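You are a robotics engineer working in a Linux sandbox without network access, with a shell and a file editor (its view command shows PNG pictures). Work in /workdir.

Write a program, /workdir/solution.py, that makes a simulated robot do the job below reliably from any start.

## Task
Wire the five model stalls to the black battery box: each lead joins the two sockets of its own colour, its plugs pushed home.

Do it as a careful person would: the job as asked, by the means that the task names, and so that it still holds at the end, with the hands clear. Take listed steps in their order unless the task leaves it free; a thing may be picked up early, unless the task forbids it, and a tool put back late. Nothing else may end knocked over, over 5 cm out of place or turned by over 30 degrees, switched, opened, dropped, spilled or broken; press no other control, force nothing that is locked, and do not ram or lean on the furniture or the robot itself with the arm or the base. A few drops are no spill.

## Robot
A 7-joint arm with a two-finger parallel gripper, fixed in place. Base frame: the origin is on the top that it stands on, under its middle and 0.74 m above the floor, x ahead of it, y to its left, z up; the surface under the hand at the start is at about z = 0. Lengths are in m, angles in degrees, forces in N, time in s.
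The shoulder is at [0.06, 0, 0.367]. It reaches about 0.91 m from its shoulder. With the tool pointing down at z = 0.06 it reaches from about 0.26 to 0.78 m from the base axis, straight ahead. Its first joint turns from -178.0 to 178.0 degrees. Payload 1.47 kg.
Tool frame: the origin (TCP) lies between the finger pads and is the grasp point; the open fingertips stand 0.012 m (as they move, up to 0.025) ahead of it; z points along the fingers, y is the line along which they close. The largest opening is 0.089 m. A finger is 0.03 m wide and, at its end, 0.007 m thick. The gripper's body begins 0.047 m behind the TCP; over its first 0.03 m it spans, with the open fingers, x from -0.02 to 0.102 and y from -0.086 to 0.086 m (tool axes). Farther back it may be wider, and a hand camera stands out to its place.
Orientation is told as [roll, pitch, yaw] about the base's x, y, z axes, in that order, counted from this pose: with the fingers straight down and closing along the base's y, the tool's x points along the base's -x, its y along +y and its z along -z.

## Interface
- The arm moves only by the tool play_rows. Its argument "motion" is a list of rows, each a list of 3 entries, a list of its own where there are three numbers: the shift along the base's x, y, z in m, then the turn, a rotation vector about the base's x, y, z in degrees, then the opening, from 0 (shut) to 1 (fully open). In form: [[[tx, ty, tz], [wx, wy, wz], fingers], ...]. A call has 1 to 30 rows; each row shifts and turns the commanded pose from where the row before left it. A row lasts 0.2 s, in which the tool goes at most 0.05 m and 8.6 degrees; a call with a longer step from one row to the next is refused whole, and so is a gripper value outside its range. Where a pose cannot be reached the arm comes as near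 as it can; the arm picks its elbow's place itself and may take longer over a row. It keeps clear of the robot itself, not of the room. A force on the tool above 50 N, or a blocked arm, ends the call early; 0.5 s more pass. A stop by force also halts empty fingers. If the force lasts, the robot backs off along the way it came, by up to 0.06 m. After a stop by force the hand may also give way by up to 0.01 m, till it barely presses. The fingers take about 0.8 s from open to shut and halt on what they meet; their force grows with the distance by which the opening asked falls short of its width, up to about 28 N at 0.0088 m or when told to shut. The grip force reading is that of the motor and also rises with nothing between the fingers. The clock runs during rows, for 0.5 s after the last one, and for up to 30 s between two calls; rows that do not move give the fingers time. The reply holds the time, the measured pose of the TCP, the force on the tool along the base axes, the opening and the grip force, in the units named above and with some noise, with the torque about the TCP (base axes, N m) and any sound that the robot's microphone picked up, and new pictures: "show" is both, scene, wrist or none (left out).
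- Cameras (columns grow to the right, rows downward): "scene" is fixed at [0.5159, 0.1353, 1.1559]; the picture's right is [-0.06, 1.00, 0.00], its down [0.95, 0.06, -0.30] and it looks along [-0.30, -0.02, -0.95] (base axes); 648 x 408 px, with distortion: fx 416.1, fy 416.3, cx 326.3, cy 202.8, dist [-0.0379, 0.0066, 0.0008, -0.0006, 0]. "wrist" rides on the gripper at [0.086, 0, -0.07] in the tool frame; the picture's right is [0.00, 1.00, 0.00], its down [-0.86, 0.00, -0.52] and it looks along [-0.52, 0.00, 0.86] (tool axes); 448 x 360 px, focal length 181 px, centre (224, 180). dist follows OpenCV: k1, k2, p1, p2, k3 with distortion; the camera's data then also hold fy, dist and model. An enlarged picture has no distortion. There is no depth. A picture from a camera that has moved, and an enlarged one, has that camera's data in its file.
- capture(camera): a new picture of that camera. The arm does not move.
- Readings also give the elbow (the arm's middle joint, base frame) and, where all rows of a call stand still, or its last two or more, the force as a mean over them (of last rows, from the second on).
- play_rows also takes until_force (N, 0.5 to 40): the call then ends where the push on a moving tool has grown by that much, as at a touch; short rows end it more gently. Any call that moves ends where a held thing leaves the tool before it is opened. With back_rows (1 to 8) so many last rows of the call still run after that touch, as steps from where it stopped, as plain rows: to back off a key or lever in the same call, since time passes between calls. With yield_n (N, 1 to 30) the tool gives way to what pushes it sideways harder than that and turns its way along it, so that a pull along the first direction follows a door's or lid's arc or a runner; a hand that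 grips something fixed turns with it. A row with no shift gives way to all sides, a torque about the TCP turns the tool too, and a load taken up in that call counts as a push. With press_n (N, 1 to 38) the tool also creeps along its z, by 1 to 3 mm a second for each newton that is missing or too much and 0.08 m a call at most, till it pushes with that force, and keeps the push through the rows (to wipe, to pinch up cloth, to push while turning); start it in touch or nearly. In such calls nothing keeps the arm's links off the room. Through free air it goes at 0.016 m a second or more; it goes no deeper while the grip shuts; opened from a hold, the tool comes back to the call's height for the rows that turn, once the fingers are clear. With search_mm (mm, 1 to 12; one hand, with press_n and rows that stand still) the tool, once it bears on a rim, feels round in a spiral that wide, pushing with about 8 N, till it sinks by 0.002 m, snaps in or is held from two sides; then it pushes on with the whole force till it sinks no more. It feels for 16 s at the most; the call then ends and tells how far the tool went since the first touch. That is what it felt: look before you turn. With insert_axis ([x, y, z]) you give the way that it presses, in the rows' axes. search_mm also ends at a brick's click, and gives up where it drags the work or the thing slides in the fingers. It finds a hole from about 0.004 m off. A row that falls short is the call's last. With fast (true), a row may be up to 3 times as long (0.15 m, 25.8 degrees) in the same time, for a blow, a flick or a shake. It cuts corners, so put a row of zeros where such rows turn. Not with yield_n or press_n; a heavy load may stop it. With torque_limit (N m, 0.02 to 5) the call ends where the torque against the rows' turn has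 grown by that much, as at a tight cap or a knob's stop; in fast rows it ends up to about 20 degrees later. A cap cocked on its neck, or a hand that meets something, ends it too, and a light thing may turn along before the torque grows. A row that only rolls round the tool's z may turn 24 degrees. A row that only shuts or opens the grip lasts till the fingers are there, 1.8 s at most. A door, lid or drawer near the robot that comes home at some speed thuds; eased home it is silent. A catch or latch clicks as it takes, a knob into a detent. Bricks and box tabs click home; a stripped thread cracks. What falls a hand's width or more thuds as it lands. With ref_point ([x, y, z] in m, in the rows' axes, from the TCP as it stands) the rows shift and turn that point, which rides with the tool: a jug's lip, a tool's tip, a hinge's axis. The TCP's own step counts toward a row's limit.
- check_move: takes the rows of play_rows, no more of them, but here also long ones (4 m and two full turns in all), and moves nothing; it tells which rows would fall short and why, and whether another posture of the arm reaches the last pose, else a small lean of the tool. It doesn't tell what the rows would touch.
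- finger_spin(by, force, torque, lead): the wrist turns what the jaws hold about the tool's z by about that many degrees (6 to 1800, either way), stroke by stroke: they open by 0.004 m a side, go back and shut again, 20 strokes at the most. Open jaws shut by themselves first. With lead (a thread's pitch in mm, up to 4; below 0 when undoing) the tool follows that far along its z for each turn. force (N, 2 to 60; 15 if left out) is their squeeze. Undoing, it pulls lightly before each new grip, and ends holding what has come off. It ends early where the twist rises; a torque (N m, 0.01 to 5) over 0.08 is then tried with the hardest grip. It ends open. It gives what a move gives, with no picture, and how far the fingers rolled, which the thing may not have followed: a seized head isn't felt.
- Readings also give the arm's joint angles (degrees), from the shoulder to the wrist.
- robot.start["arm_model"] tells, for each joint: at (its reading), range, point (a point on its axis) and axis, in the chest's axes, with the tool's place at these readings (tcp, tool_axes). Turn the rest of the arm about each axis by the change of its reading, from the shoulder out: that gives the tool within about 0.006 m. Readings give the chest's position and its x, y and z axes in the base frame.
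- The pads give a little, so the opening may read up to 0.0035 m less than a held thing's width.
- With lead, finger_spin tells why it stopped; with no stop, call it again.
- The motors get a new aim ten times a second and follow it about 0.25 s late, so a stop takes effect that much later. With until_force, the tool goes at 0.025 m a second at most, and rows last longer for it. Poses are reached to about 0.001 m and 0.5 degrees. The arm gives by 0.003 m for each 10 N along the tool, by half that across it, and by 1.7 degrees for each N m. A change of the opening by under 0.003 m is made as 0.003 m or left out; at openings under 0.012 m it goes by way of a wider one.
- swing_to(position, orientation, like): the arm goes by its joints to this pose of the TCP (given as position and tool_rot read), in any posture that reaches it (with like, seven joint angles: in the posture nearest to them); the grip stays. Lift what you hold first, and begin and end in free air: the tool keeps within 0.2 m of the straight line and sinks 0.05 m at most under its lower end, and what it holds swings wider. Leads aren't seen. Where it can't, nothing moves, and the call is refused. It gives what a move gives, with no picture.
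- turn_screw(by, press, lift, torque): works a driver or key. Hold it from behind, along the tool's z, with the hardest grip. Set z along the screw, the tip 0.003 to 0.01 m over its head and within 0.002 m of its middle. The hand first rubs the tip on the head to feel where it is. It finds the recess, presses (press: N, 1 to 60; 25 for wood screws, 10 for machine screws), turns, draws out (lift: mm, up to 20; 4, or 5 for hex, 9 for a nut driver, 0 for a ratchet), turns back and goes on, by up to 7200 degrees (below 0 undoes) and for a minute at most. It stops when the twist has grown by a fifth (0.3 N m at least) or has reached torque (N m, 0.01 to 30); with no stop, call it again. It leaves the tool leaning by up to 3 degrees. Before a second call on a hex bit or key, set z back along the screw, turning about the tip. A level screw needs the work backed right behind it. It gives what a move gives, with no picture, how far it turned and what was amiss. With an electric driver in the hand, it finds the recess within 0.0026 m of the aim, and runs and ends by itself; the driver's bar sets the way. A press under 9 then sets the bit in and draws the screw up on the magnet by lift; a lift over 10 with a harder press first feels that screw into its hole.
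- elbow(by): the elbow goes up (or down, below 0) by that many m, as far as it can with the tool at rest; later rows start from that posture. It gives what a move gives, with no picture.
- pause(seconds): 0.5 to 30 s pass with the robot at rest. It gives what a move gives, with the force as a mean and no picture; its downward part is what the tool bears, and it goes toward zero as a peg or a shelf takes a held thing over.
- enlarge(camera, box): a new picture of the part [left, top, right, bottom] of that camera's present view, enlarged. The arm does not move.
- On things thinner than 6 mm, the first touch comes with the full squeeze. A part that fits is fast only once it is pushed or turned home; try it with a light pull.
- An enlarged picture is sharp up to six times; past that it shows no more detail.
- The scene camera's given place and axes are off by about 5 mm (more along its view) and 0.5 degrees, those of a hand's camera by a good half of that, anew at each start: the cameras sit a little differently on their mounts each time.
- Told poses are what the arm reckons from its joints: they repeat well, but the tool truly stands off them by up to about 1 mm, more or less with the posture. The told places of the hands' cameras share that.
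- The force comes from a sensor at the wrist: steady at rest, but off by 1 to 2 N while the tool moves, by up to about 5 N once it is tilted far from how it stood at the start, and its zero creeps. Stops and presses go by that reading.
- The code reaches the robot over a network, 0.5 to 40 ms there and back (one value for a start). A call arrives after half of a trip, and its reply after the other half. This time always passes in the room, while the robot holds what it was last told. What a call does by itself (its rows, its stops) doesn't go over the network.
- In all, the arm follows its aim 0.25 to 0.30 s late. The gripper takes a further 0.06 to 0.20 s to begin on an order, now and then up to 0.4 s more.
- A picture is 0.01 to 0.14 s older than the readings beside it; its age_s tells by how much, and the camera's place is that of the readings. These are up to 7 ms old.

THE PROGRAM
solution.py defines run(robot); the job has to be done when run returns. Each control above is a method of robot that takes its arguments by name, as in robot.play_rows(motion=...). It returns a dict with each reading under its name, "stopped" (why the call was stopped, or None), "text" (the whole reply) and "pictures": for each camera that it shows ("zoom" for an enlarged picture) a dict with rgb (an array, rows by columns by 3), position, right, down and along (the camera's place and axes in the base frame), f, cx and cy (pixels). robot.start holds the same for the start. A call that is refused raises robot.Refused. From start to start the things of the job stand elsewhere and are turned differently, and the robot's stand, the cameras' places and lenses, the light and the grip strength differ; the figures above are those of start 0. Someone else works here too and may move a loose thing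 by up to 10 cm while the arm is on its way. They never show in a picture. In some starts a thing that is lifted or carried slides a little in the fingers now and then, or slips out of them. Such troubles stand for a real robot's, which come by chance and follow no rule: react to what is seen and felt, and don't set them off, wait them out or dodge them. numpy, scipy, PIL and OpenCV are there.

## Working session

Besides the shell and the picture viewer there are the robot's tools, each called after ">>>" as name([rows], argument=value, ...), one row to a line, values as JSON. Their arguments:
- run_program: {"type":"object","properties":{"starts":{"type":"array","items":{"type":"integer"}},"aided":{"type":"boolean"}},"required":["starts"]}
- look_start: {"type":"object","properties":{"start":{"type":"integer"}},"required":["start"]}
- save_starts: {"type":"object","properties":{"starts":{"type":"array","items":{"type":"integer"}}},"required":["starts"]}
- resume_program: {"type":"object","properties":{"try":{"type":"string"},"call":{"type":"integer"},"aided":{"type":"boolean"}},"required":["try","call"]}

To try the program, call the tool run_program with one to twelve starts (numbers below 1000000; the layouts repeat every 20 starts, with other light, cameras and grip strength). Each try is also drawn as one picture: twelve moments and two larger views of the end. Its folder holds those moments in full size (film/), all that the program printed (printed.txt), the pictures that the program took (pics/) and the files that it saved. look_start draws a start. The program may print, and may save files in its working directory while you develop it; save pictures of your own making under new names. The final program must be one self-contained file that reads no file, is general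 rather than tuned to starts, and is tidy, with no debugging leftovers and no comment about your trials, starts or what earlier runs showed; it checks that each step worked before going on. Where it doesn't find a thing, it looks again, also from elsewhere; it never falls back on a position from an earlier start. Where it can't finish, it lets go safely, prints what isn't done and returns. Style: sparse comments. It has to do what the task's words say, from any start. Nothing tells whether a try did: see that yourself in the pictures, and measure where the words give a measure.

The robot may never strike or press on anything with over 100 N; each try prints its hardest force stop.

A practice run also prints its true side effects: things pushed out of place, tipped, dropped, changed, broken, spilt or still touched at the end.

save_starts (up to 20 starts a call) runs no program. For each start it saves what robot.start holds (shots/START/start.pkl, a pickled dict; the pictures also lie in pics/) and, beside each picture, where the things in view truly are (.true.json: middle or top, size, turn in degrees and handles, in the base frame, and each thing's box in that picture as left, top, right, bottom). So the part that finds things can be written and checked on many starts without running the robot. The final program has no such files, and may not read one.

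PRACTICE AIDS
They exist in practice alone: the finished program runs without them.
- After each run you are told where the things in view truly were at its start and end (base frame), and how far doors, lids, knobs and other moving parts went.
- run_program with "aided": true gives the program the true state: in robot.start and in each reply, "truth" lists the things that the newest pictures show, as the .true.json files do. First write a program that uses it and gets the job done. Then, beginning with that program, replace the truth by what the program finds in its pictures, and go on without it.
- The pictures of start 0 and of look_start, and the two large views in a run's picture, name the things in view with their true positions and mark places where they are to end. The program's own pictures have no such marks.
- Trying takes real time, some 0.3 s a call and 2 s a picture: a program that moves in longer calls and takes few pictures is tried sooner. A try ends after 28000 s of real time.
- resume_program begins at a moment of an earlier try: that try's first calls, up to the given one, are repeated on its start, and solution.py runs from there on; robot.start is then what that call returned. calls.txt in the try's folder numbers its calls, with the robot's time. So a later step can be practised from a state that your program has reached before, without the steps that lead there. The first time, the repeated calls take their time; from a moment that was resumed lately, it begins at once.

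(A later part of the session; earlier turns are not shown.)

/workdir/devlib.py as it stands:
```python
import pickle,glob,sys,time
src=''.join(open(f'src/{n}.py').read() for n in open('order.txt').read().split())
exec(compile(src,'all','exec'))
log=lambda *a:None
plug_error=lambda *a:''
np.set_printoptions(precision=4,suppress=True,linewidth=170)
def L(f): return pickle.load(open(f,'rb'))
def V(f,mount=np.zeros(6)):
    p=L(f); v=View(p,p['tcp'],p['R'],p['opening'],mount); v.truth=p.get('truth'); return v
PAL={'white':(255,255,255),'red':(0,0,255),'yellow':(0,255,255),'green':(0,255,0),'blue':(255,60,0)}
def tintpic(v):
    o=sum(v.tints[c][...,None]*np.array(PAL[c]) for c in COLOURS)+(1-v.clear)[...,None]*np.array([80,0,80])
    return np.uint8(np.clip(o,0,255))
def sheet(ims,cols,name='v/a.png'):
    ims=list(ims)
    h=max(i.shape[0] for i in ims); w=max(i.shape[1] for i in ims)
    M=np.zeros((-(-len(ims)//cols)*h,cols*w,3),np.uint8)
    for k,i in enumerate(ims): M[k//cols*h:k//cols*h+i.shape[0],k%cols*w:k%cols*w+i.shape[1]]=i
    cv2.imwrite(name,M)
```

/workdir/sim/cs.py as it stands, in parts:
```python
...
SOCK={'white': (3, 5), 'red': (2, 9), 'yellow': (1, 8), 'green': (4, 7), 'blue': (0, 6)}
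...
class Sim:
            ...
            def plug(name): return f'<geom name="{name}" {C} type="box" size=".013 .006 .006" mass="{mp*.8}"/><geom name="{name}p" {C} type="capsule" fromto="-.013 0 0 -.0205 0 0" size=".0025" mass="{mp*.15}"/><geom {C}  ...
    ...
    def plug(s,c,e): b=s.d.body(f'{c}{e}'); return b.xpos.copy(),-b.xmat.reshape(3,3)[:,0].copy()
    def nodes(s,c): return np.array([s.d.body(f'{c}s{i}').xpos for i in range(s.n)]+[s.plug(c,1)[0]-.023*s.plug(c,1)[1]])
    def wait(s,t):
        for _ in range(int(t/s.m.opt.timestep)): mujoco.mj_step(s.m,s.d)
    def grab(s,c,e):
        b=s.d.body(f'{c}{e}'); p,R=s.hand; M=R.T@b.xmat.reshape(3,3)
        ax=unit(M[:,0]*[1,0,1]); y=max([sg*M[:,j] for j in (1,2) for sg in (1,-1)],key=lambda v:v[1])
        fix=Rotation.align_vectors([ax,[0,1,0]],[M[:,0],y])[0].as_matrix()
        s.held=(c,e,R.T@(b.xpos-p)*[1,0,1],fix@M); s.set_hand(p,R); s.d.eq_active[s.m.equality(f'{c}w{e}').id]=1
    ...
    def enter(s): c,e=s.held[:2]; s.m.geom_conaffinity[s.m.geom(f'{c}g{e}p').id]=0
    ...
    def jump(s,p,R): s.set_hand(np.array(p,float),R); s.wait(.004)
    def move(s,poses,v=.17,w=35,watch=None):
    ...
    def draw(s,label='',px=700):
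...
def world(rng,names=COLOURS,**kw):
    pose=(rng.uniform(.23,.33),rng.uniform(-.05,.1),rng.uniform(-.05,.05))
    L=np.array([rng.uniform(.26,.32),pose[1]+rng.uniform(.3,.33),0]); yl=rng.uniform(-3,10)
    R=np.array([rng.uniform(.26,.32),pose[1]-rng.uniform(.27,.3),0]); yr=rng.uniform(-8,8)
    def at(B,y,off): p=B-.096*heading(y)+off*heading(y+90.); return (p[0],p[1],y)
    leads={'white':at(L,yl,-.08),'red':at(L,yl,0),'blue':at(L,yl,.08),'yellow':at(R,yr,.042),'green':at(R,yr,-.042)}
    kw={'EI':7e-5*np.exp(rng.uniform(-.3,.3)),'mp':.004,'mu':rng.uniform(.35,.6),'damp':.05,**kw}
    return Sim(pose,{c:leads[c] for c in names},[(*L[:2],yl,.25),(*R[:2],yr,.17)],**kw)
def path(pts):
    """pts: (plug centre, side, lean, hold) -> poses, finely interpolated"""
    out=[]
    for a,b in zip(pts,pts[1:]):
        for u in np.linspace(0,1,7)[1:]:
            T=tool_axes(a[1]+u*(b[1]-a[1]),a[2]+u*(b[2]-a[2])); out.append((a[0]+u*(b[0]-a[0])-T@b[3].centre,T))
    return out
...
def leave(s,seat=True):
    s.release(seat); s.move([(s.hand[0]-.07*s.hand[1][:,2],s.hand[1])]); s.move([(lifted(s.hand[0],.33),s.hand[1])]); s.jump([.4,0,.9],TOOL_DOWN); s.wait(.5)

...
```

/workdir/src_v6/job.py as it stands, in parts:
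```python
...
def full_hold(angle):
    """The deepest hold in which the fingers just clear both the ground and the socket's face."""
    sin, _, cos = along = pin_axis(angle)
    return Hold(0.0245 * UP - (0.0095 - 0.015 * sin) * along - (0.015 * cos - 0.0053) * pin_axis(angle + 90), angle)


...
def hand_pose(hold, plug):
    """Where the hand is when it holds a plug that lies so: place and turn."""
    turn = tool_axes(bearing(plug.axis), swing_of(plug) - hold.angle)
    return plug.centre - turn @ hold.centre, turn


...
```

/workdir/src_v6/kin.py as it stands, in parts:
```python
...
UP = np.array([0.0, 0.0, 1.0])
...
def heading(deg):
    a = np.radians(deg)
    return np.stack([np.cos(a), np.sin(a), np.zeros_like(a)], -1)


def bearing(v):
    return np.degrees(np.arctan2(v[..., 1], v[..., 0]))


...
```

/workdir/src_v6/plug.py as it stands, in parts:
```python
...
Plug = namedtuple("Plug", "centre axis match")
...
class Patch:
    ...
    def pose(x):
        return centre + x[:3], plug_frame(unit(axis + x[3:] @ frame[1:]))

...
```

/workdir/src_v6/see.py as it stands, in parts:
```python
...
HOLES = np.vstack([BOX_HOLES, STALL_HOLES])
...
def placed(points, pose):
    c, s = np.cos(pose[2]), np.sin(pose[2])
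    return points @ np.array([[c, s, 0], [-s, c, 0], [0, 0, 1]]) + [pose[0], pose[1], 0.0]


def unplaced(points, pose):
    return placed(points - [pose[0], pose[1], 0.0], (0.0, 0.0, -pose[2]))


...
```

```bash
cd /workdir; cat > sim/e8.py <<'E'
exec(open('/workdir/sim/cs.py').read())
from multiprocessing import Pool
def one(a):
    c,V,seed=a; rng=np.random.default_rng(seed); s=world(rng,[c],mu=rng.uniform(.3,.5)); k=SOCK[c][0]; hole=placed(HOLES[k],s.pose)
    e=int(abs(s.plug(c,1)[0][1]-s.pose[1])<abs(s.plug(c,0)[0][1]-s.pose[1])); p,ax=s.plug(c,e); hold=full_hold(30.); st=hand_pose(hold,Plug(p,heading(bearing(ax)),1))
    s.jump(*st); s.grab(c,e); own=np.sign(p[1]-s.pose[1]); w=np.sign(HOLES[k,1]) or own
    s0=bearing(ax)%360-(360 if own<0 else 0); sf=-30*np.sign(HOLES[k,1])*.4
    pts=[(p,s0,60,hold),(p+.05*UP,s0,60,hold),(np.array([max(.3,p[0]),np.clip(p[1],-.38,.38),.56]),own*100,0,hold)]
    pts+=[(placed(np.array([x,w*y,z]),s.pose),w*sd,ln,hold) for x,y,z,sd,ln in V]
    s.move(path(pts[:4])); s.wait(.6); s.move(path(pts[3:]+[(hole+.15*UP,sf,-30,hold)])); s.enter()
    s.move(path([(hole+.15*UP,sf,-30,hold),(hole+.013*UP,sf,-30,hold)]),v=.08); leave(s)
    b,ax=s.plug(c,1-e); N=unplaced(s.nodes(c),s.pose); rel=unplaced(b,s.pose)
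    return [rel[0],w*rel[1],w*bearing(ax),np.degrees(np.arcsin(ax[2])),((N[:,0]>.1)&(np.abs(N[:,1])<.17)).any()],s.draw(f'{V}',480)
def study(V,cs,n=6):
    R=Pool(2).map(one,[(c,V,sd) for c in cs for sd in range(n)]); X=np.array([r[0] for r in R]).reshape(len(cs),n,-1)
    print(V)
    for c,x in zip(cs,X): print('  ',c[0],*[f"({a[0]*100:.0f},{a[1]*100:.0f}|{a[2]:.0f})"+'!'*int(a[4]) for a in x],flush=True)
    return [np.min([r[1] for r in R[n*i:n*i+n]],0) for i in range(len(cs))]
ims=[]; cs=sys.argv[2].split(',')
for V in eval(sys.argv[1]): ims+=study(V,cs)
sheet(ims,4)
E
time python3 sim/e8.py "[[(.09,.275,.56,-45,-30),(.09,.275,.2,-45,-30)],[(.09,.275,.56,-45,-30),(.09,.275,.38,-45,-30)],[(.09,.275,.56,-45,-30),(.09,.275,.38,-45,-30),(-.1,.1,.3,-20,-30)],[(.12,.26,.56,-20,-30),(.12,.26,.2,-20,-30)]]" blue,green 2>&1 | tail -20
```

```text
[(0.09, 0.275, 0.56, -45, -30), (0.09, 0.275, 0.2, -45, -30)]
   b (6,39|53) (8,36|45) (9,31|62) (5,30|51) (9,33|62) (5,36|54)
   g (8,34|56) (11,32|68) (6,28|29) (8,27|24) (2,35|52) (8,34|63)
[(0.09, 0.275, 0.56, -45, -30), (0.09, 0.275, 0.38, -45, -30)]
   b (7,35|50) (9,29|23) (5,33|55) (6,29|51) (6,35|52) (6,36|50)
   g (4,35|50) (6,34|51) (6,28|28) (7,27|27) (3,35|51) (5,35|48)
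[(0.09, 0.275, 0.56, -45, -30), (0.09, 0.275, 0.38, -45, -30), (-0.1, 0.1, 0.3, -20, -30)]
   b (-2,26|42) (4,21|11) (-1,27|48) (1,24|16) (-1,26|40) (-2,27|41)
   g (-1,26|36) (-1,26|41) (0,25|33) (1,25|31) (-1,26|34) (5,26|28)
[(0.12, 0.26, 0.56, -20, -30), (0.12, 0.26, 0.2, -20, -30)]
   b (6,33|47) (8,33|37) (5,29|34) (9,26|24) (9,31|61) (6,36|48)
   g (9,31|50) (11,30|62) (10,27|23) (10,26|23) (4,33|43) (9,33|41)
real	0m50.899s
user	1m39.565s
sys	0m0.294s
```

```bash
cd /workdir; time python3 sim/e8.py "[[(.09,.275,.56,-45,-30),(.09,.275,.38,-45,-30),(-.06,.1,.3,-20,-30)],[(.12,.275,.56,-45,-30),(.12,.275,.38,-45,-30),(-.05,.1,.28,-20,-30)],[(.09,.29,.56,-45,-30),(.09,.29,.40,-45,-30),(-.05,.11,.32,-20,-30)]]" blue,green,yellow,white,red 2>&1 | tail -20
```

```text
[(0.09, 0.275, 0.56, -45, -30), (0.09, 0.275, 0.38, -45, -30), (-0.06, 0.1, 0.3, -20, -30)]
   b (0,28|41) (7,21|11) (1,28|48) (3,26|17) (1,28|38) (1,28|46)
   g (1,28|35) (1,27|40) (3,27|32) (5,27|30) (2,28|35) (5,29|34)
   y (-2,27|56) (-0,27|95) (3,26|34) (3,26|30) (-2,26|61) (4,26|32)
   w (-3,25|52) (4,25|33) (2,24|27) (4,25|30) (-3,24|45) (3,24|29)
   r (-4,26|62) (2,27|84) (-3,25|50) (-2,25|51) (-4,27|61) (3,25|71)
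[(0.12, 0.275, 0.56, -45, -30), (0.12, 0.275, 0.38, -45, -30), (-0.05, 0.1, 0.28, -20, -30)]
   b (3,28|39) (7,21|11) (2,29|39) (6,28|32) (5,29|51) (10,23|11)
   g (4,29|40) (7,30|39) (7,28|26) (7,27|25) (5,29|34) (9,30|27)
   y (-0,25|48) (-1,24|46) (0,26|53) (0,26|61) (-0,25|51) (2,28|50)
   w (-1,24|42) (0,26|50) (-0,25|40) (1,26|42) (-0,23|41) (1,27|48)
   r (-2,24|54) (-2,25|61) (-1,23|41) (0,24|42) (-2,25|55) (0,27|56)
[(0.09, 0.29, 0.56, -45, -30), (0.09, 0.29, 0.4, -45, -30), (-0.05, 0.11, 0.32, -20, -30)]
   b (-3,20|23) (-0,20|14) (0,26|45) (-1,28|57) (1,25|31) (3,21|12)
   g (0,25|27) (0,25|36) (-2,28|44) (-1,28|47) (1,24|23) (0,28|40)
   y (-3,24|52) (-4,25|55) (2,25|36) (3,29|59) (-4,23|57) (1,25|36)
   w (-5,23|61) (-3,26|61) (2,25|32) (4,28|64) (-5,22|48) (1,24|30)
   r (-6,23|71) (-6,25|71) (-3,25|48) (0,28|86) (-5,23|56) (-2,24|47)
real	1m47.850s
user	3m23.610s
sys	0m0.250s
```

```bash
cd /workdir && ls && wc -l src/*.py && cat src/job.py
```

```text
base.py
build.py
cu.py
dab.py
devlib.py
e1.py
e2.py
e3.py
ed.py
exp1.py
exp10.py
exp11.py
exp2.py
exp3.py
exp4.py
exp5.py
exp6.py
exp7.py
exp8.py
exp9.py
fin.py
geo.py
hd.py
ins.py
ins2.py
lg.py
mont.py
order.txt
ov.py
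pics
piv.py
rep.py
runs
s2.py
s3.py
sh.py
shots
sim
solution.py
src
src_v1
src_v2
src_v3
src_v4
src_v5
src_v6
start0
t1.py
t10.py
t11.py
t12.py
t13.py
t14.py
t15.py
t16.py
t17.py
t18.py
t19.py
t2.py
t20.py
t21.py
t22.py
t23.py
t24.py
t25.py
t26.py
t3.py
t4.py
t5.py
t6.py
t7.py
t8.py
t9.py
t_col.py
t_kin.py
topview.py
tr.py
v
   95 src/arm.py
   75 src/dev.py
  795 src/job.py
  115 src/kin.py
  198 src/plug.py
  206 src/see.py
  132 src/world.py
 1616 total


HIGH = 0.25
FLY = 0.56
CORD = 0.33
DEPTH = 0.01
HOVER = 0.065
OPEN_WIDTH = 0.024
FINGER_END = 0.0248
EAVE = np.array([0.043, 0.0, 0.0663])


def full_hold(angle):
    """The deepest hold in which the fingers just clear both the ground and the socket's face."""
    sin, _, cos = along = pin_axis(angle)
    return Hold(0.0245 * UP - (0.0095 - 0.015 * sin) * along - (0.015 * cos - 0.0053) * pin_axis(angle + 90), angle)


def corner_hold(angle):
    """The plug's rear end pinched in the fingers' corner, where a push on the pin can turn it."""
    return Hold(np.array([0.0097, 0.0, 0.0195]) + 0.013 * pin_axis(angle), angle)


def swung(hold, angle):
    """The hold after the plug has turned about its rear end to this angle."""
    return Hold(hold.centre + 0.013 * (pin_axis(angle) - pin_axis(hold.angle)), angle)


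def swing_of(plug):
    return np.degrees(np.arccos(-plug.axis[2]))


def hand_pose(hold, plug):
    """Where the hand is when it holds a plug that lies so: place and turn."""
    turn = tool_axes(bearing(plug.axis), swing_of(plug) - hold.angle)
    return plug.centre - turn @ hold.centre, turn


def over_socket(hold, hole, side, height):
    """The hand's pose when the pin is upright, with its tip that high over the hole."""
    turn = tool_axes(side, -hold.angle)
    return hole + (TIP + height) * UP - turn @ hold.centre, turn


def lifted(place, z):
    place = np.array(place)
    place[..., 2] = np.maximum(place[..., 2], z)
    return place


def station(place, side, lean):
    """A stop on a held plug's way: its middle, and the hand's side and lean."""
    return np.r_[place, side, lean]


def windings(first):
    """A way's first station, counted so that the hand turns to the front one way round or the other."""
    return [station(first[:3], first[3] % 360 - wind, first[4]) for wind in (0, 360)]


class Job:
    def __init__(self, robot):
        self.robot = robot
        self.arm = Arm(robot)
        self.mount = np.zeros(6)
        self.wide = View(robot.start["pictures"]["wrist"], self.arm.tcp, self.arm.axes, self.arm.opening, self.mount)
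        self.shut_hand, self.open_hand = hand_points(0.018), hand_points(OPEN_WIDTH)
        self.pose = self.terrain = self.hold = None
        self.sockets, self.seated = {}, set()
        self.loose = {colour: [] for colour in COLOURS}
        self.expected, self.tried, self.moved = {}, [], set()
        self.doubts = 0

    # Moving and looking

    def rise(self):
        arm = self.arm
        for _ in range(3):
            if arm.place[2] > HIGH - 0.005 or arm.line(lifted(arm.place, HIGH)):
                return
            arm.line(arm.place + 0.03 * (UP + unit(arm.place * [1, 1, 0])))
        raise Stuck("the hand cannot be raised")

    def goto(self, place, turn, q):
        """Takes the empty hand up, across by the joints and down again."""
        arm = self.arm
        self.rise()
        top = lifted(place, HIGH)
        q = arm.kin.follow(q[None], top[None], turn[None], 12)[0][0]
        if not arm.swing(top, turn, q):
            middle = arm.kin.forward(0.5 * (arm.q + q)[None])
            arm.swing(lifted(middle[0][0], HIGH + 0.1), middle[1][0], 0.5 * (arm.q + q))
            if not arm.swing(top, turn, q):
                return False
        return top[2] == place[2] or arm.line(place)

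    def put_camera(self, spot, sides, lean, offset=0.0):
        """Brings the hand camera `offset` from the spot, toward the easiest of these sides."""
        sides = np.array(sides, float)
        turns = tool_axes(sides, lean)
        places = spot + offset * heading(sides) - turns @ LENS
        q, cost = self.arm.kin.postures(places, turns)
        cost += 0.25 * np.abs(q - self.arm.q).max(2)
        cost += 20 * np.clip(0.26 - np.linalg.norm((places - 0.25 * turns[:, :, 2])[:, :2] - [0.06, 0], axis=1), 0, 1)
        if self.terrain:
            cost += [np.inf if self.terrain.sink(self.open_hand, p, t)[0] > -0.03 else 0 for p, t in zip(places, turns)]
        for k in np.argsort(cost.min(0))[:4]:
            if np.isfinite(cost[:, k].min()) and self.goto(places[k], turns[k], q[cost[:, k].argmin(), k]):
                return
        raise Stuck("the camera cannot be brought there")

    def view(self, around=None, zoom=1.0):
        arm, wide = self.arm, self.wide
        if around is None:
            picture = self.robot.capture(camera="wrist")["pictures"]["wrist"]
        else:
            size = np.array(wide.rgb.shape[1::-1])
            box = np.round(size / zoom)
            middle = wide.project(wide.tcp + wide.tool @ arm.axes.T @ (around - arm.tcp))
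            corner = np.clip(np.round(middle - box / 2), 0, size - box)
            picture = self.robot.enlarge(camera="wrist", box=[int(x) for x in (*corner, *(corner + box))])
            picture = picture["pictures"]["zoom"]
        return View(picture, arm.tcp, arm.axes, arm.opening, self.mount)

    def stereo(self, around, zoom, afresh=False):
        """Two enlarged views of a place, a hand's length apart: aslant, or `afresh` from above and another side."""
        arm = self.arm
        arm.set_width(0.0887)
        if afresh:
            sides = side_and_lean(arm.turn)[0] + np.array([-120, -90, -60, 60, 90, 120])
            self.put_camera(np.array([*around[:2], 0.36]), sides, 16.0, 0.02)
        else:
            self.put_camera(np.array([*around[:2], 0.34]), np.arange(-165, 180, 30), 0.0, 0.12)
        middle, views = arm.place.copy(), []
        for way in (-1, 1):
            arm.line(middle + way * 0.08 * arm.turn[:, 1])
            views.append(self.view(np.array([*around[:2], 0.02]), zoom))
        self.terrain.carve(views)
        self.redraw()
        return views

    # The model

    def holes(self):
        return placed(HOLES, self.pose)

    def redraw(self, but=None):
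        self.terrain.build(self.pose, self.seated, [p for plugs in self.loose.values() for p in plugs if p is not but])

    def clear(self, poses, margin=0.001):
        return all(self.terrain.sink(self.shut_hand, *pose)[0] < -margin for pose in poses)

    def survey(self):
        views = []
        for spot, sides, lean in (((0.28, 0.14, 0.43), (120, 135), 31), ((0.4, 0.27, 0.46), (65, 80), 40),
                                  ((0.4, -0.27, 0.46), (-65, -80), 40), ((0.28, -0.1, 0.43), (-120, -135), 31)):
            self.put_camera(np.array(spot), sides, lean)
            views.append(self.view())
        self.pose, score, _ = find_model(views)
        log('model', self.pose, score)  # DEV
        if score < 0.35:
            raise Stuck("the model is not to be seen")
        self.terrain = Terrain(views, self.pose)
        return views

    def calibrate(self, views):
        """Finds the camera's true mount and the model's exact pose from the sockets."""
        middle = placed(np.array([-0.03, 0, 0.03]), self.pose)
        for side in (-75, 75):
            self.put_camera(middle + 0.11 * heading(side) + 0.29 * UP, (side - 15, side, side + 15), 0.0)
            views.append(self.view(middle, 1.8))
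        sights = sight_holes(views, self.pose, 0.012)
        if len(sights) < 15:
            raise Stuck("too few sockets are seen")

        def residual(x):
            for view in views:
                view.set_mount(x[:6])
            weights = [[1 / max(0.0003, 0.3 * v.depth(middle) / v.f)] for v, _, _ in sights]
            return np.r_[(misses(sights, placed(HOLES, x[6:])) * weights).ravel(), x[:3] / 0.003, x[3:6] / 0.005]

        x = least_squares(residual, np.r_[self.mount, self.pose], loss="soft_l1", x_scale=0.001).x
        log('calibrate', len(sights), x, np.percentile(np.abs(residual(x)), [50, 90, 100]))  # DEV
        self.mount, self.pose = x[:6], x[6:]
        for view in views + [self.wide]:
            view.set_mount(self.mount)
        rings = self.holes()[:, None] + 0.0095 * heading(np.arange(0.0, 360.0, 20.0))
        shares = np.array([plan_view(views, lambda v: v.tints[c], rings).mean(1) for c in COLOURS])
        box, stall = (linear_sum_assignment(-shares[:, k:k + 5])[1] + k for k in (0, 5))
        self.sockets = {c: (int(b), int(s)) for c, b, s in zip(COLOURS, box, stall)}
        log('sockets', self.sockets)  # DEV

    def track(self, views, reach=0.008):
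        """Corrects the model's pose by the empty sockets in the views; gives the ones that were seen."""
        sights = sight_holes(views, self.pose, reach, self.seated)
        if sights:
            def residual(x):
                weights = [[1 / (0.003 * v.depth(self.holes()[k]))] for v, k, _ in sights]
                return np.r_[(misses(sights, placed(HOLES, x)) * weights).ravel(), (x - self.pose) / [0.004, 0.004, 0.02]]

            pose = least_squares(residual, self.pose, loss="cauchy", x_scale=[1, 1, 10]).x
            good = np.linalg.norm(misses(sights, placed(HOLES, pose)), axis=1) < 0.0015
            log('track', [k for _, k, _ in sights], good.sum(), ((pose - self.pose) * 1000).round(1), model_error(pose))  # DEV
            self.pose = pose
            sights = [s for s, ok in zip(sights, good) if ok]
        return sights

    def check_model(self, views):
        """Follows the model, should it have been moved; gives the sockets that were seen."""
        pose, score, stays = find_model(views, self.sockets, self.pose)
        if score > max(1.15 * stays + 0.02, 0.12):
            log('NOTE moved', round(score, 2), round(stays, 2), model_error(pose))  # DEV
            self.pose = pose
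            self.track(views, 0.012)
        sights = self.track(views)
        self.redraw()
        return sights

    def look_at_model(self, around):
        view = self.view(around, 1.6)
        if not self.check_model([view]) and not self.check_model([view, self.view()]):
            log('LOST MODEL')  # DEV

    # Loose plugs

    def usable(self, view, colour):
        """The part of a view in which this colour can only belong to a loose lead."""
        mask = view.clear.copy()
        box, stall = self.sockets[colour]
        y = HOLES[stall, 1]
        parts = [HOLES[box] + 0.0135 * heading(np.arange(0.0, 360.0, 30.0)),
                 HOLES[stall] + corners((-0.018, 0.018), (-0.018, 0.018), (-0.012, 0.001)),
                 corners((0.043, 0.06), (y - 0.028, y + 0.028), (0.016, 0.04)),
                 corners((0.042,), (y - 0.031, y + 0.031), (0.064, 0.072)).tolist()
                 + corners((0.102,), (y - 0.031, y + 0.031), (0.075, 0.084)).tolist()]
        parts += [HOLES[k] + corners((-0.009, 0.009), (-0.009, 0.009), (0, 0.036)) for k in (box, stall)
                  if k in self.seated]
        if colour == "white":
            parts.append(corners((0.044, 0.06), (-0.155, 0.155), (0.016, 0.04)))
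        plate = corners((-0.05, 0.135), (-0.14, 0.215), (0.06, 0.1))
        for part in [placed(np.array(part), self.pose) for part in parts] + [plate]:
            pixels = np.clip(view.project(part), -5000, 5000)
            cv2.fillConvexPoly(mask, cv2.convexHull(np.int32(np.round(pixels))), 0.0)
        return mask

    def plugs_in(self, views, colour, around):
        """Notes where the views show a lead's loose plugs."""
        plugs = find_plugs(views, colour, [self.usable(v, colour) for v in views], around, 0.24)
        plugs = [p for p in plugs if self.terrain.at(self.terrain.clutter, p.centre) < 0.035
                 and np.linalg.norm(self.holes() + 0.018 * UP - p.centre, axis=1).min() > 0.014]
        log('plugs', colour, [(p.centre.round(3), round(bearing(p.axis)), round(np.degrees(p.axis[2])), round(p.match, 2), plug_error(colour, p)) for p in plugs])  # DEV
        if plugs:
            self.loose[colour] = [self.settled(p) for p in plugs[:len(self.empty(colour))]]
            self.expected[colour] = np.mean([p.centre for p in self.loose[colour]], 0)
        return bool(plugs)

    def settled(self, plug, height=0.005, slope=0.2):
        """The plug laid flat on the ground, if it was seen so within that height and slope."""
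        ground = self.terrain.at(self.terrain.ground, plug.centre + np.outer([-0.013, 0, 0.013], plug.axis))
        if np.ptp(ground) == 0 and -1.4 < (plug.centre[2] - ground[0] - 0.006) / height < 0.6 and abs(plug.axis[2]) < slope:
            return Plug(np.array([*plug.centre[:2], ground[0] + 0.006]), heading(bearing(plug.axis)), plug.match)
        return plug

    def empty(self, colour):
        return [k for k in self.sockets[colour] if k not in self.seated]

    def anchor(self, colour):
        """Where the cord leaves the plug that is home already, if one is."""
        for k in self.sockets[colour]:
            if k in self.seated:
                return self.holes()[k] + 0.04 * UP
        return None

    def find(self, colour):
        """Looks for the loose plugs of a lead where they should be, then farther afield."""
        aims = [self.expected[colour]] * 2 if colour in self.expected else []
        aims += list(placed(np.array([[0, y, 0] for y in (0, 0.25, -0.25)] + [[0.17, y, 0] for y in (0.17, -0.17)]
                                     + [[0, 0.42, 0], [0, -0.42, 0]]), self.pose))
        for n, aim in enumerate(aims):
            try:
                views = self.stereo(aim, 2.0 if n == 0 else 1.6, afresh=n > 0)
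            except Stuck:
                continue
            if np.linalg.norm(aim[:2] - self.pose[:2]) < 0.2:
                self.check_model(views)
            if self.plugs_in(views, colour, aim):
                return self.loose[colour]
        raise Stuck(f"no loose {colour} plug is to be seen")

    # Planning

    def grasps(self, plug, hold):
        """The clear and reachable postures in which to take a plug so, with their costs."""
        place, turn = hand_pose(hold, plug)
        hard, soft = self.terrain.sink(self.open_hand, place, turn)
        log('grasp', round(hold.angle), np.round(side_and_lean(turn)), round(hard, 4), round(soft, 3))  # DEV
        if hard > 0.003:
            return []
        up = np.linspace(place, lifted(place, HIGH), 4)[:, None]
        q, cost = self.arm.kin.postures(place[None], turn[None])
        best_by_wind = {q[k, 0, 6] > 0: q[k, 0] for k in np.argsort(-cost[:, 0]) if np.isfinite(cost[k, 0])}
        found = []
        for posture in best_by_wind.values():
            strain = self.arm.kin.track(posture, up, np.tile(turn, (4, 1, 1, 1)))[1][0]
< truncated lines 393-595 >
...our, self.ranked(self.arm.q, self.hold, ways), True)

    def tip_down(self, colour, goal):
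        """Turns the plug in the fingers till it points nearly along them, by pushing its pin against a roof's edge."""
        arm, out = self.arm, heading(self.front())
        self.look_at_model(self.eave())
        leans = [max(lean, 15.0 - self.hold.angle) for lean in (-40.0, -30.0, -20.0, -10.0)]
        firsts = [(self.tipping(lean, goal)[0], lean) for lean in leans if self.clear(self.tipping(lean, goal))]
        self.bring(colour, [(lean / 5, station(place + turn @ self.hold.centre, self.front(), lean))
                            for (place, turn), lean in firsts])
        self.measure(colour)
        self.track([self.view(self.eave(), 1.6)])
        poses = self.tipping(side_and_lean(arm.turn)[1], goal)
        if not arm.feel_along(poses[1:3]):
            raise Stuck(f"the {colour} plug met something before the roof")
        arm.line(poses[3][0], step=0.003, until_force=3)
        done = arm.play(poses[4:], step=0.003, until_force=14)
        log('PIVOT', arm.state['ft_force'], not done, ((arm.place - arm.tcp) * 1000).round(1))  # DEV
        if done:
            # The arm gives under the push, and lags by that much.
            arm.line(arm.place + np.clip((arm.place - arm.tcp) @ out, 0, 0.006) * out, step=0.002, until_force=5)
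        x, _, z = (self.eave() - arm.tcp) @ arm.axes - self.hold.centre + 0.013 * pin_axis(self.hold.angle)
        self.hold = swung(self.hold, min(self.hold.angle, np.degrees(np.arctan2(x, z)) - 1))
        back = arm.tcp + 0.012 * tool_axes(self.front(), self.hold.angle + side_and_lean(arm.turn)[1] - 120)[:, 2]
        arm.play([(back, arm.turn), (back + 0.035 * UP, arm.turn)], step=0.008)
        self.measure(colour, 8.0)

    def approach(self, colour, socket):
        """To over a socket, the camera turned the way the cord runs."""
        box, stall = self.sockets[colour]
        best = 60 * np.sign(HOLES[stall, 1] - HOLES[box, 1] + 1e-6) if socket == stall else -30 * np.sign(HOLES[box, 1])
        end = self.holes()[socket] + (TIP + HOVER) * UP
        self.bring(colour, [(cost, station(end, side, -self.hold.angle))
                            for cost, side in self.clear_sides(self.hold, socket, best)])

    def aim(self, socket, height):
        return over_socket(self.hold, self.holes()[socket], side_and_lean(self.arm.turn)[0], height)

    def line_up(self, colour, socket):
        """Brings the pin upright and high over the socket, in a hold that leaves room to push it home."""
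        arm, pivots = self.arm, 0
        for _ in range(8):
            if self.hold.angle > 40 or not self.clear_sides(self.hold, socket, 0.0):
                if pivots == 3:
                    break
                self.tip_down(colour, 17.0 if socket >= 5 else 26.0)
                pivots += 1
                continue
            hover = self.aim(socket, HOVER)
            if np.linalg.norm(hover[0] - arm.place) > 0.08 or pivots or not self.clear([self.aim(socket, -DEPTH)], 0):
                self.approach(colour, socket)
            elif np.linalg.norm(hover[0] - arm.place) > 0.008 and not arm.feel_along([hover]):
                break
            arm.fingers(0.0)
            pivots = 0
            self.look_at_model(self.holes()[socket])
            self.measure(colour)
            near = np.linalg.norm(self.aim(socket, HOVER)[0] - arm.place) < 0.008
            if near and not self.doubts and self.hold.angle < 42 and self.clear([self.aim(socket, -DEPTH)], 0):
                return
        raise Stuck(f"the {colour} plug cannot be brought upright over its socket")

    def come_down(self, socket):
        """Lowers the pin to just over the hole. Circling on the way sheds the cords that hang there."""
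        touch, turn = self.aim(socket, 0.0)
        way = [touch + HOVER * UP, touch + 0.03 * UP]
        if len(self.seated) > 1:
            turns = np.arange(0.0, 2300.0, 60.0)
            axis = touch + np.maximum(0.005, HOVER - turns / 32000)[:, None] * UP
            way[1:] = [next((p for p in middle + np.outer([0.016, 0.011, 0.006], heading(a))
                             if self.clear([(p + 0.003 * heading(a), turn)], 0.002) and self.pin_clear(p, turn)), middle)
                       for middle, a in zip(axis, turns)]
        if not self.arm.play([(place, turn) for place in way + [touch + 0.005 * UP]], step=0.02):
            raise Stuck("the hand was stopped over the socket")

    def pin_clear(self, place, turn):
        tip = place + turn @ (self.hold.centre + TIP * pin_axis(self.hold.angle))
        return self.terrain.at(self.terrain.hard, tip + 0.011 * heading(np.arange(0.0, 360.0, 30.0))).max() < tip[2]

    def sweep(self, socket, toward):
        """Pushes a cord off a socket with the pin."""
        arm, way = self.arm, heading(toward)
        touch, turn = self.aim(socket, 0.0)
        reach = 0.0
        while reach < 0.027 and self.clear([(touch + (reach + 0.006) * way, turn)]) and self.pin_clear(
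                touch + (reach + 0.003) * way + 0.002 * UP, turn):
            reach += 0.003
        start = touch - 0.0065 * way
        arm.line(start + 0.006 * UP, turn)
        arm.line(start - 0.003 * UP, step=0.001, until_force=2.5)
        low = np.clip(arm.tcp[2] - touch[2] + 0.0008, -0.001, 0.0018) * UP
        log('NOTE sweep', round(toward), round(reach * 1000), ((arm.tcp[2] - touch[2]) * 1000).round(1))  # DEV
        arm.line(start + low)
        arm.line(touch + reach * way + low, step=0.004, until_force=4)
        arm.play([(touch + low + 0.0005 * UP, turn), (touch + 0.005 * UP, turn)], step=0.006)

    def feel_for_hole(self, touch, turn):
        """Dabs with the pin, each time where the hole is likeliest to be, till it sinks in."""
        arm, offsets = self.arm, grid((-0.0032, -0.0032), (0.0033, 0.0033), 0.0002, 0.0)
        across = offsets @ turn[:, 1]
        belief = np.exp(-((offsets ** 2).sum(2) + across ** 2) / 0.0018 ** 2)
        for n in range(12):
            spot = touch + offsets.reshape(-1, 3)[ring_mean(belief, 0, 3.0).argmax()]
            over = lifted(spot + 0.002 * UP, arm.tcp[2] + 0.002 if n else 0.0)
            arm.play([(lifted(arm.place, over[2]), arm.turn), (over, turn)], step=0.003)
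            arm.rebase()
            arm.play([(over, turn), (spot - 0.009 * UP, turn)], step=0.001, until_force=8)
            log('contact', ((arm.tcp - touch) * 1000).round(1), ((spot - touch) * 1000).round(1), arm.heard)  # DEV
            if arm.tcp[2] < touch[2] - 0.003:
                return True
            for missed in (spot, arm.tcp):
                belief *= 1 - 0.7 * ramp(np.linalg.norm((touch + offsets - missed)[..., :2], axis=2), 0.001, 0.0005)
        return False

    def push_home(self, touch):
        """Pushes ever harder till the plug snaps in, and then once more; true if it did."""
        arm = self.arm
        for force in (18, 25, 32, 32):
            snapped = "snap" in arm.heard
            force = 21 if snapped else force
            arm.line(np.array([*arm.place[:2], touch[2] - 0.0115 - force / 3500]), step=0.001, until_force=force)
            arm.rebase()
            log('push', force, ((arm.tcp - touch) * 1000).round(1), arm.heard)  # DEV
            if snapped or ("snap" not in arm.heard and arm.tcp[2] < touch[2] - 0.012):
                break
        return "snap" in arm.heard

    def plug_in(self, colour, socket):
        """From anywhere over the model; true if the plug is home, else the hand is up again with it."""
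        arm = self.arm
        self.line_up(colour, socket)
        self.come_down(socket)
        swept = None
        for n in range(4):
            view = self.measure(colour)
            self.track([view], 0.004)
            toward = cord_by(view, self.holes()[socket], self.terrain)
            if toward is None or n == 3:
                break
            swept = toward + 180 if n == 2 and abs(wrap(toward - swept)) < 60 else toward
            self.sweep(socket, swept)
        touch, turn = self.aim(socket, 0.0)
        if not self.clear([(touch - DEPTH * UP, turn)], -0.002):
            arm.line(touch + HOVER * UP, step=0.01)
            return False
        arm.heard = ""
        home = self.feel_for_hole(touch, turn) and self.push_home(touch)
        log('DEPTH', home, seat_truth(self, colour, socket))  # DEV
        if not home:
            arm.line(arm.place + 0.025 * UP, step=0.003)
            arm.line(touch + HOVER * UP, step=0.01)
            self.measure(colour, 12.0)
        return home

    def withdraw(self):
        """Opens, and draws the hand back along its fingers and up, minding the cords."""
        arm = self.arm
        arm.fingers(0.02)
        self.hold = None
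        back = arm.place - 0.07 * arm.turn[:, 2]
        if not arm.feel_along([(back, arm.turn)]):
            log('HOOKED', arm.state['ft_force'])  # DEV
        self.view(arm.tcp + 0.1 * arm.turn[:, 2], 3.5)  # DEV
        if not arm.feel_along([(lifted(back, HIGH), arm.turn)]):
            log('HOOKED', arm.state['ft_force'])  # DEV
            self.robot.enlarge(camera='scene', box=[130, 120, 500, 340])  # DEV

    def put_down(self, colour):
        """Lays the held plug down beside the model."""
        arm, start = self.arm, self.here()
        ways, out = [], self.trail_side(colour, start[:3])
        for n, (ahead, lean) in enumerate(((0.03, 20), (0.08, 20), (0.03, 0), (0.08, 0))):
            spot = placed(np.array([ahead, 0.25 * out, 0.0]), self.pose)
            spot[2] = self.terrain.at(self.terrain.hard, spot) + 0.045
            hand = self.front() + 70 * out, min(lean, 90 - self.hold.angle)
            ways += [(n + abs(first[3] - hand[0]) / 100, [first, station(lifted(first[:3], 0.2), *first[3:]),
                                                         station(lifted(spot, 0.2), *hand), station(spot, *hand)])
                     for first in windings(start)]
        self.follow(colour, self.ranked(arm.q, self.hold, ways), True)
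        arm.line(arm.place - 0.05 * UP, step=0.004, until_force=2.5)

    def let_go(self, colour):
        """Leaves a plug that did not get home on the table, and takes the hand away."""
        arm = self.arm
        if self.holding():
            try:
                self.put_down(colour)
            except Stuck as trouble:
                log('STUCK2', trouble)  # DEV
                print(trouble)
                self.set_down()
            self.expected[colour] = arm.tcp * [1, 1, 0]
        if arm.place[2] < HIGH - 0.005 or arm.grip < 0.2:
            self.withdraw()

    def set_down(self):
        """Lowers the held plug where it is, as far as there is room."""
        arm, drop = self.arm, 0.0
        while self.clear([(arm.place - (drop + 0.005) * UP, arm.turn)], 0.003):
            drop += 0.005
        arm.line(arm.place - drop * UP, step=0.004, until_force=2.5)

    def step(self, colour):
        """Takes one loose plug of a lead to its socket: the first to the box, the second to the stall."""
        socket = min(self.empty(colour))
        self.pick(colour, *self.plan(colour, self.find(colour)))
        start = self.here()
        untouched = colour not in self.moved
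        self.moved.add(colour)
        self.follow(colour, self.carries(colour, self.hold, start, self.arm.q), not untouched)
        self.expected[colour] = placed(np.array([0.03, 0.27 * self.trail_side(colour, start[:3]), 0]), self.pose)
        if not any(self.plug_in(colour, socket) for _ in range(3)):
            raise Stuck(f"the {colour} plug did not go home")
        self.seated.add(socket)
        self.hold = None
        self.redraw()

    def order(self):
        """Nearest leads first, so that none is dragged over another; those that cross the model come last."""
        across = {c: unplaced(self.expected[c], self.pose)[1] if c in self.expected else 1.0 for c in COLOURS}
        return sorted(COLOURS, key=lambda c: (across[c] * HOLES[self.sockets[c][0], 1] < 0, abs(across[c])))

    def find_leads(self):
        for board in sorted(self.terrain.boards, key=lambda b: -b[:, 1].mean()):
            middle = np.array([*board.mean(0), 0.0])
            for afresh in (False, True):
                views = self.stereo(middle, 1.6, afresh)
                for colour in COLOURS:
                    if len(self.loose[colour]) < 2:
                        self.plugs_in(views, colour, middle)
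                here = [c for c in self.expected if np.linalg.norm(self.expected[c] - middle) < 0.2]
                if len(here) >= round(cv2.contourArea(np.float32(board)) / 0.025):
                    break

    def wire(self, colour):
        failures = 0
        while self.empty(colour) and failures < 3:
            if self.arm.state['time'] > 1250: return  # DEV
            log('=====', colour, self.empty(colour), self.arm.state['time'])  # DEV
            try:
                self.step(colour)
            except Stuck as trouble:
                failures += 1
                print(trouble)
                log('STUCK', trouble)  # DEV
                self.robot.enlarge(camera='scene', box=[130, 120, 500, 340])  # DEV
            self.let_go(colour)

    def inspect(self):
        """Looks at the model from two places, and takes a socket for empty where no plug stands in it."""
        views = self.stereo(placed(np.array([-0.03, 0, 0]), self.pose), 1.8, afresh=True)
        self.check_model(views)
        for colour, sockets in self.sockets.items():
            for k in self.seated.intersection(sockets):
                body = self.holes()[k] + np.outer(np.linspace(0.012, 0.026, 8), UP)
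                shares = [v.sample(v.tints[colour], body).mean() for v in views if v.sample(v.clear, body).min() > 0.5]
                log('inspect', colour, k, np.round(shares, 2))  # DEV
                if len(shares) > 1 and max(shares) < 0.15:
                    log('NOTE gone', colour, k)  # DEV
                    self.seated.discard(k)
        self.redraw()

    def work(self):
        self.calibrate(self.survey())
        self.find_leads()
        for _ in range(3):
            for colour in self.order():
                self.wire(colour)
            self.inspect()
            final_log(self)  # DEV
            if self.arm.state['time'] > 1250: return  # DEV
            if len(self.seated) == len(HOLES):
                return


def run(robot):
    robot = Spy(robot)  # DEV
    job = Job(robot)
    try:
        job.work()
    except (Stuck, robot.Refused) as trouble:
        print(trouble)
        if job.holding():
            job.set_down()
        job.withdraw()
    except Exception:  # DEV
        import traceback; log('CRASH', traceback.format_exc()); print('CRASH')  # DEV
    missing = [c for c in COLOURS if c not in job.sockets or job.empty(c)]
    print("Not wired: " + ", ".join(missing) if missing else "All five leads are wired.")
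```

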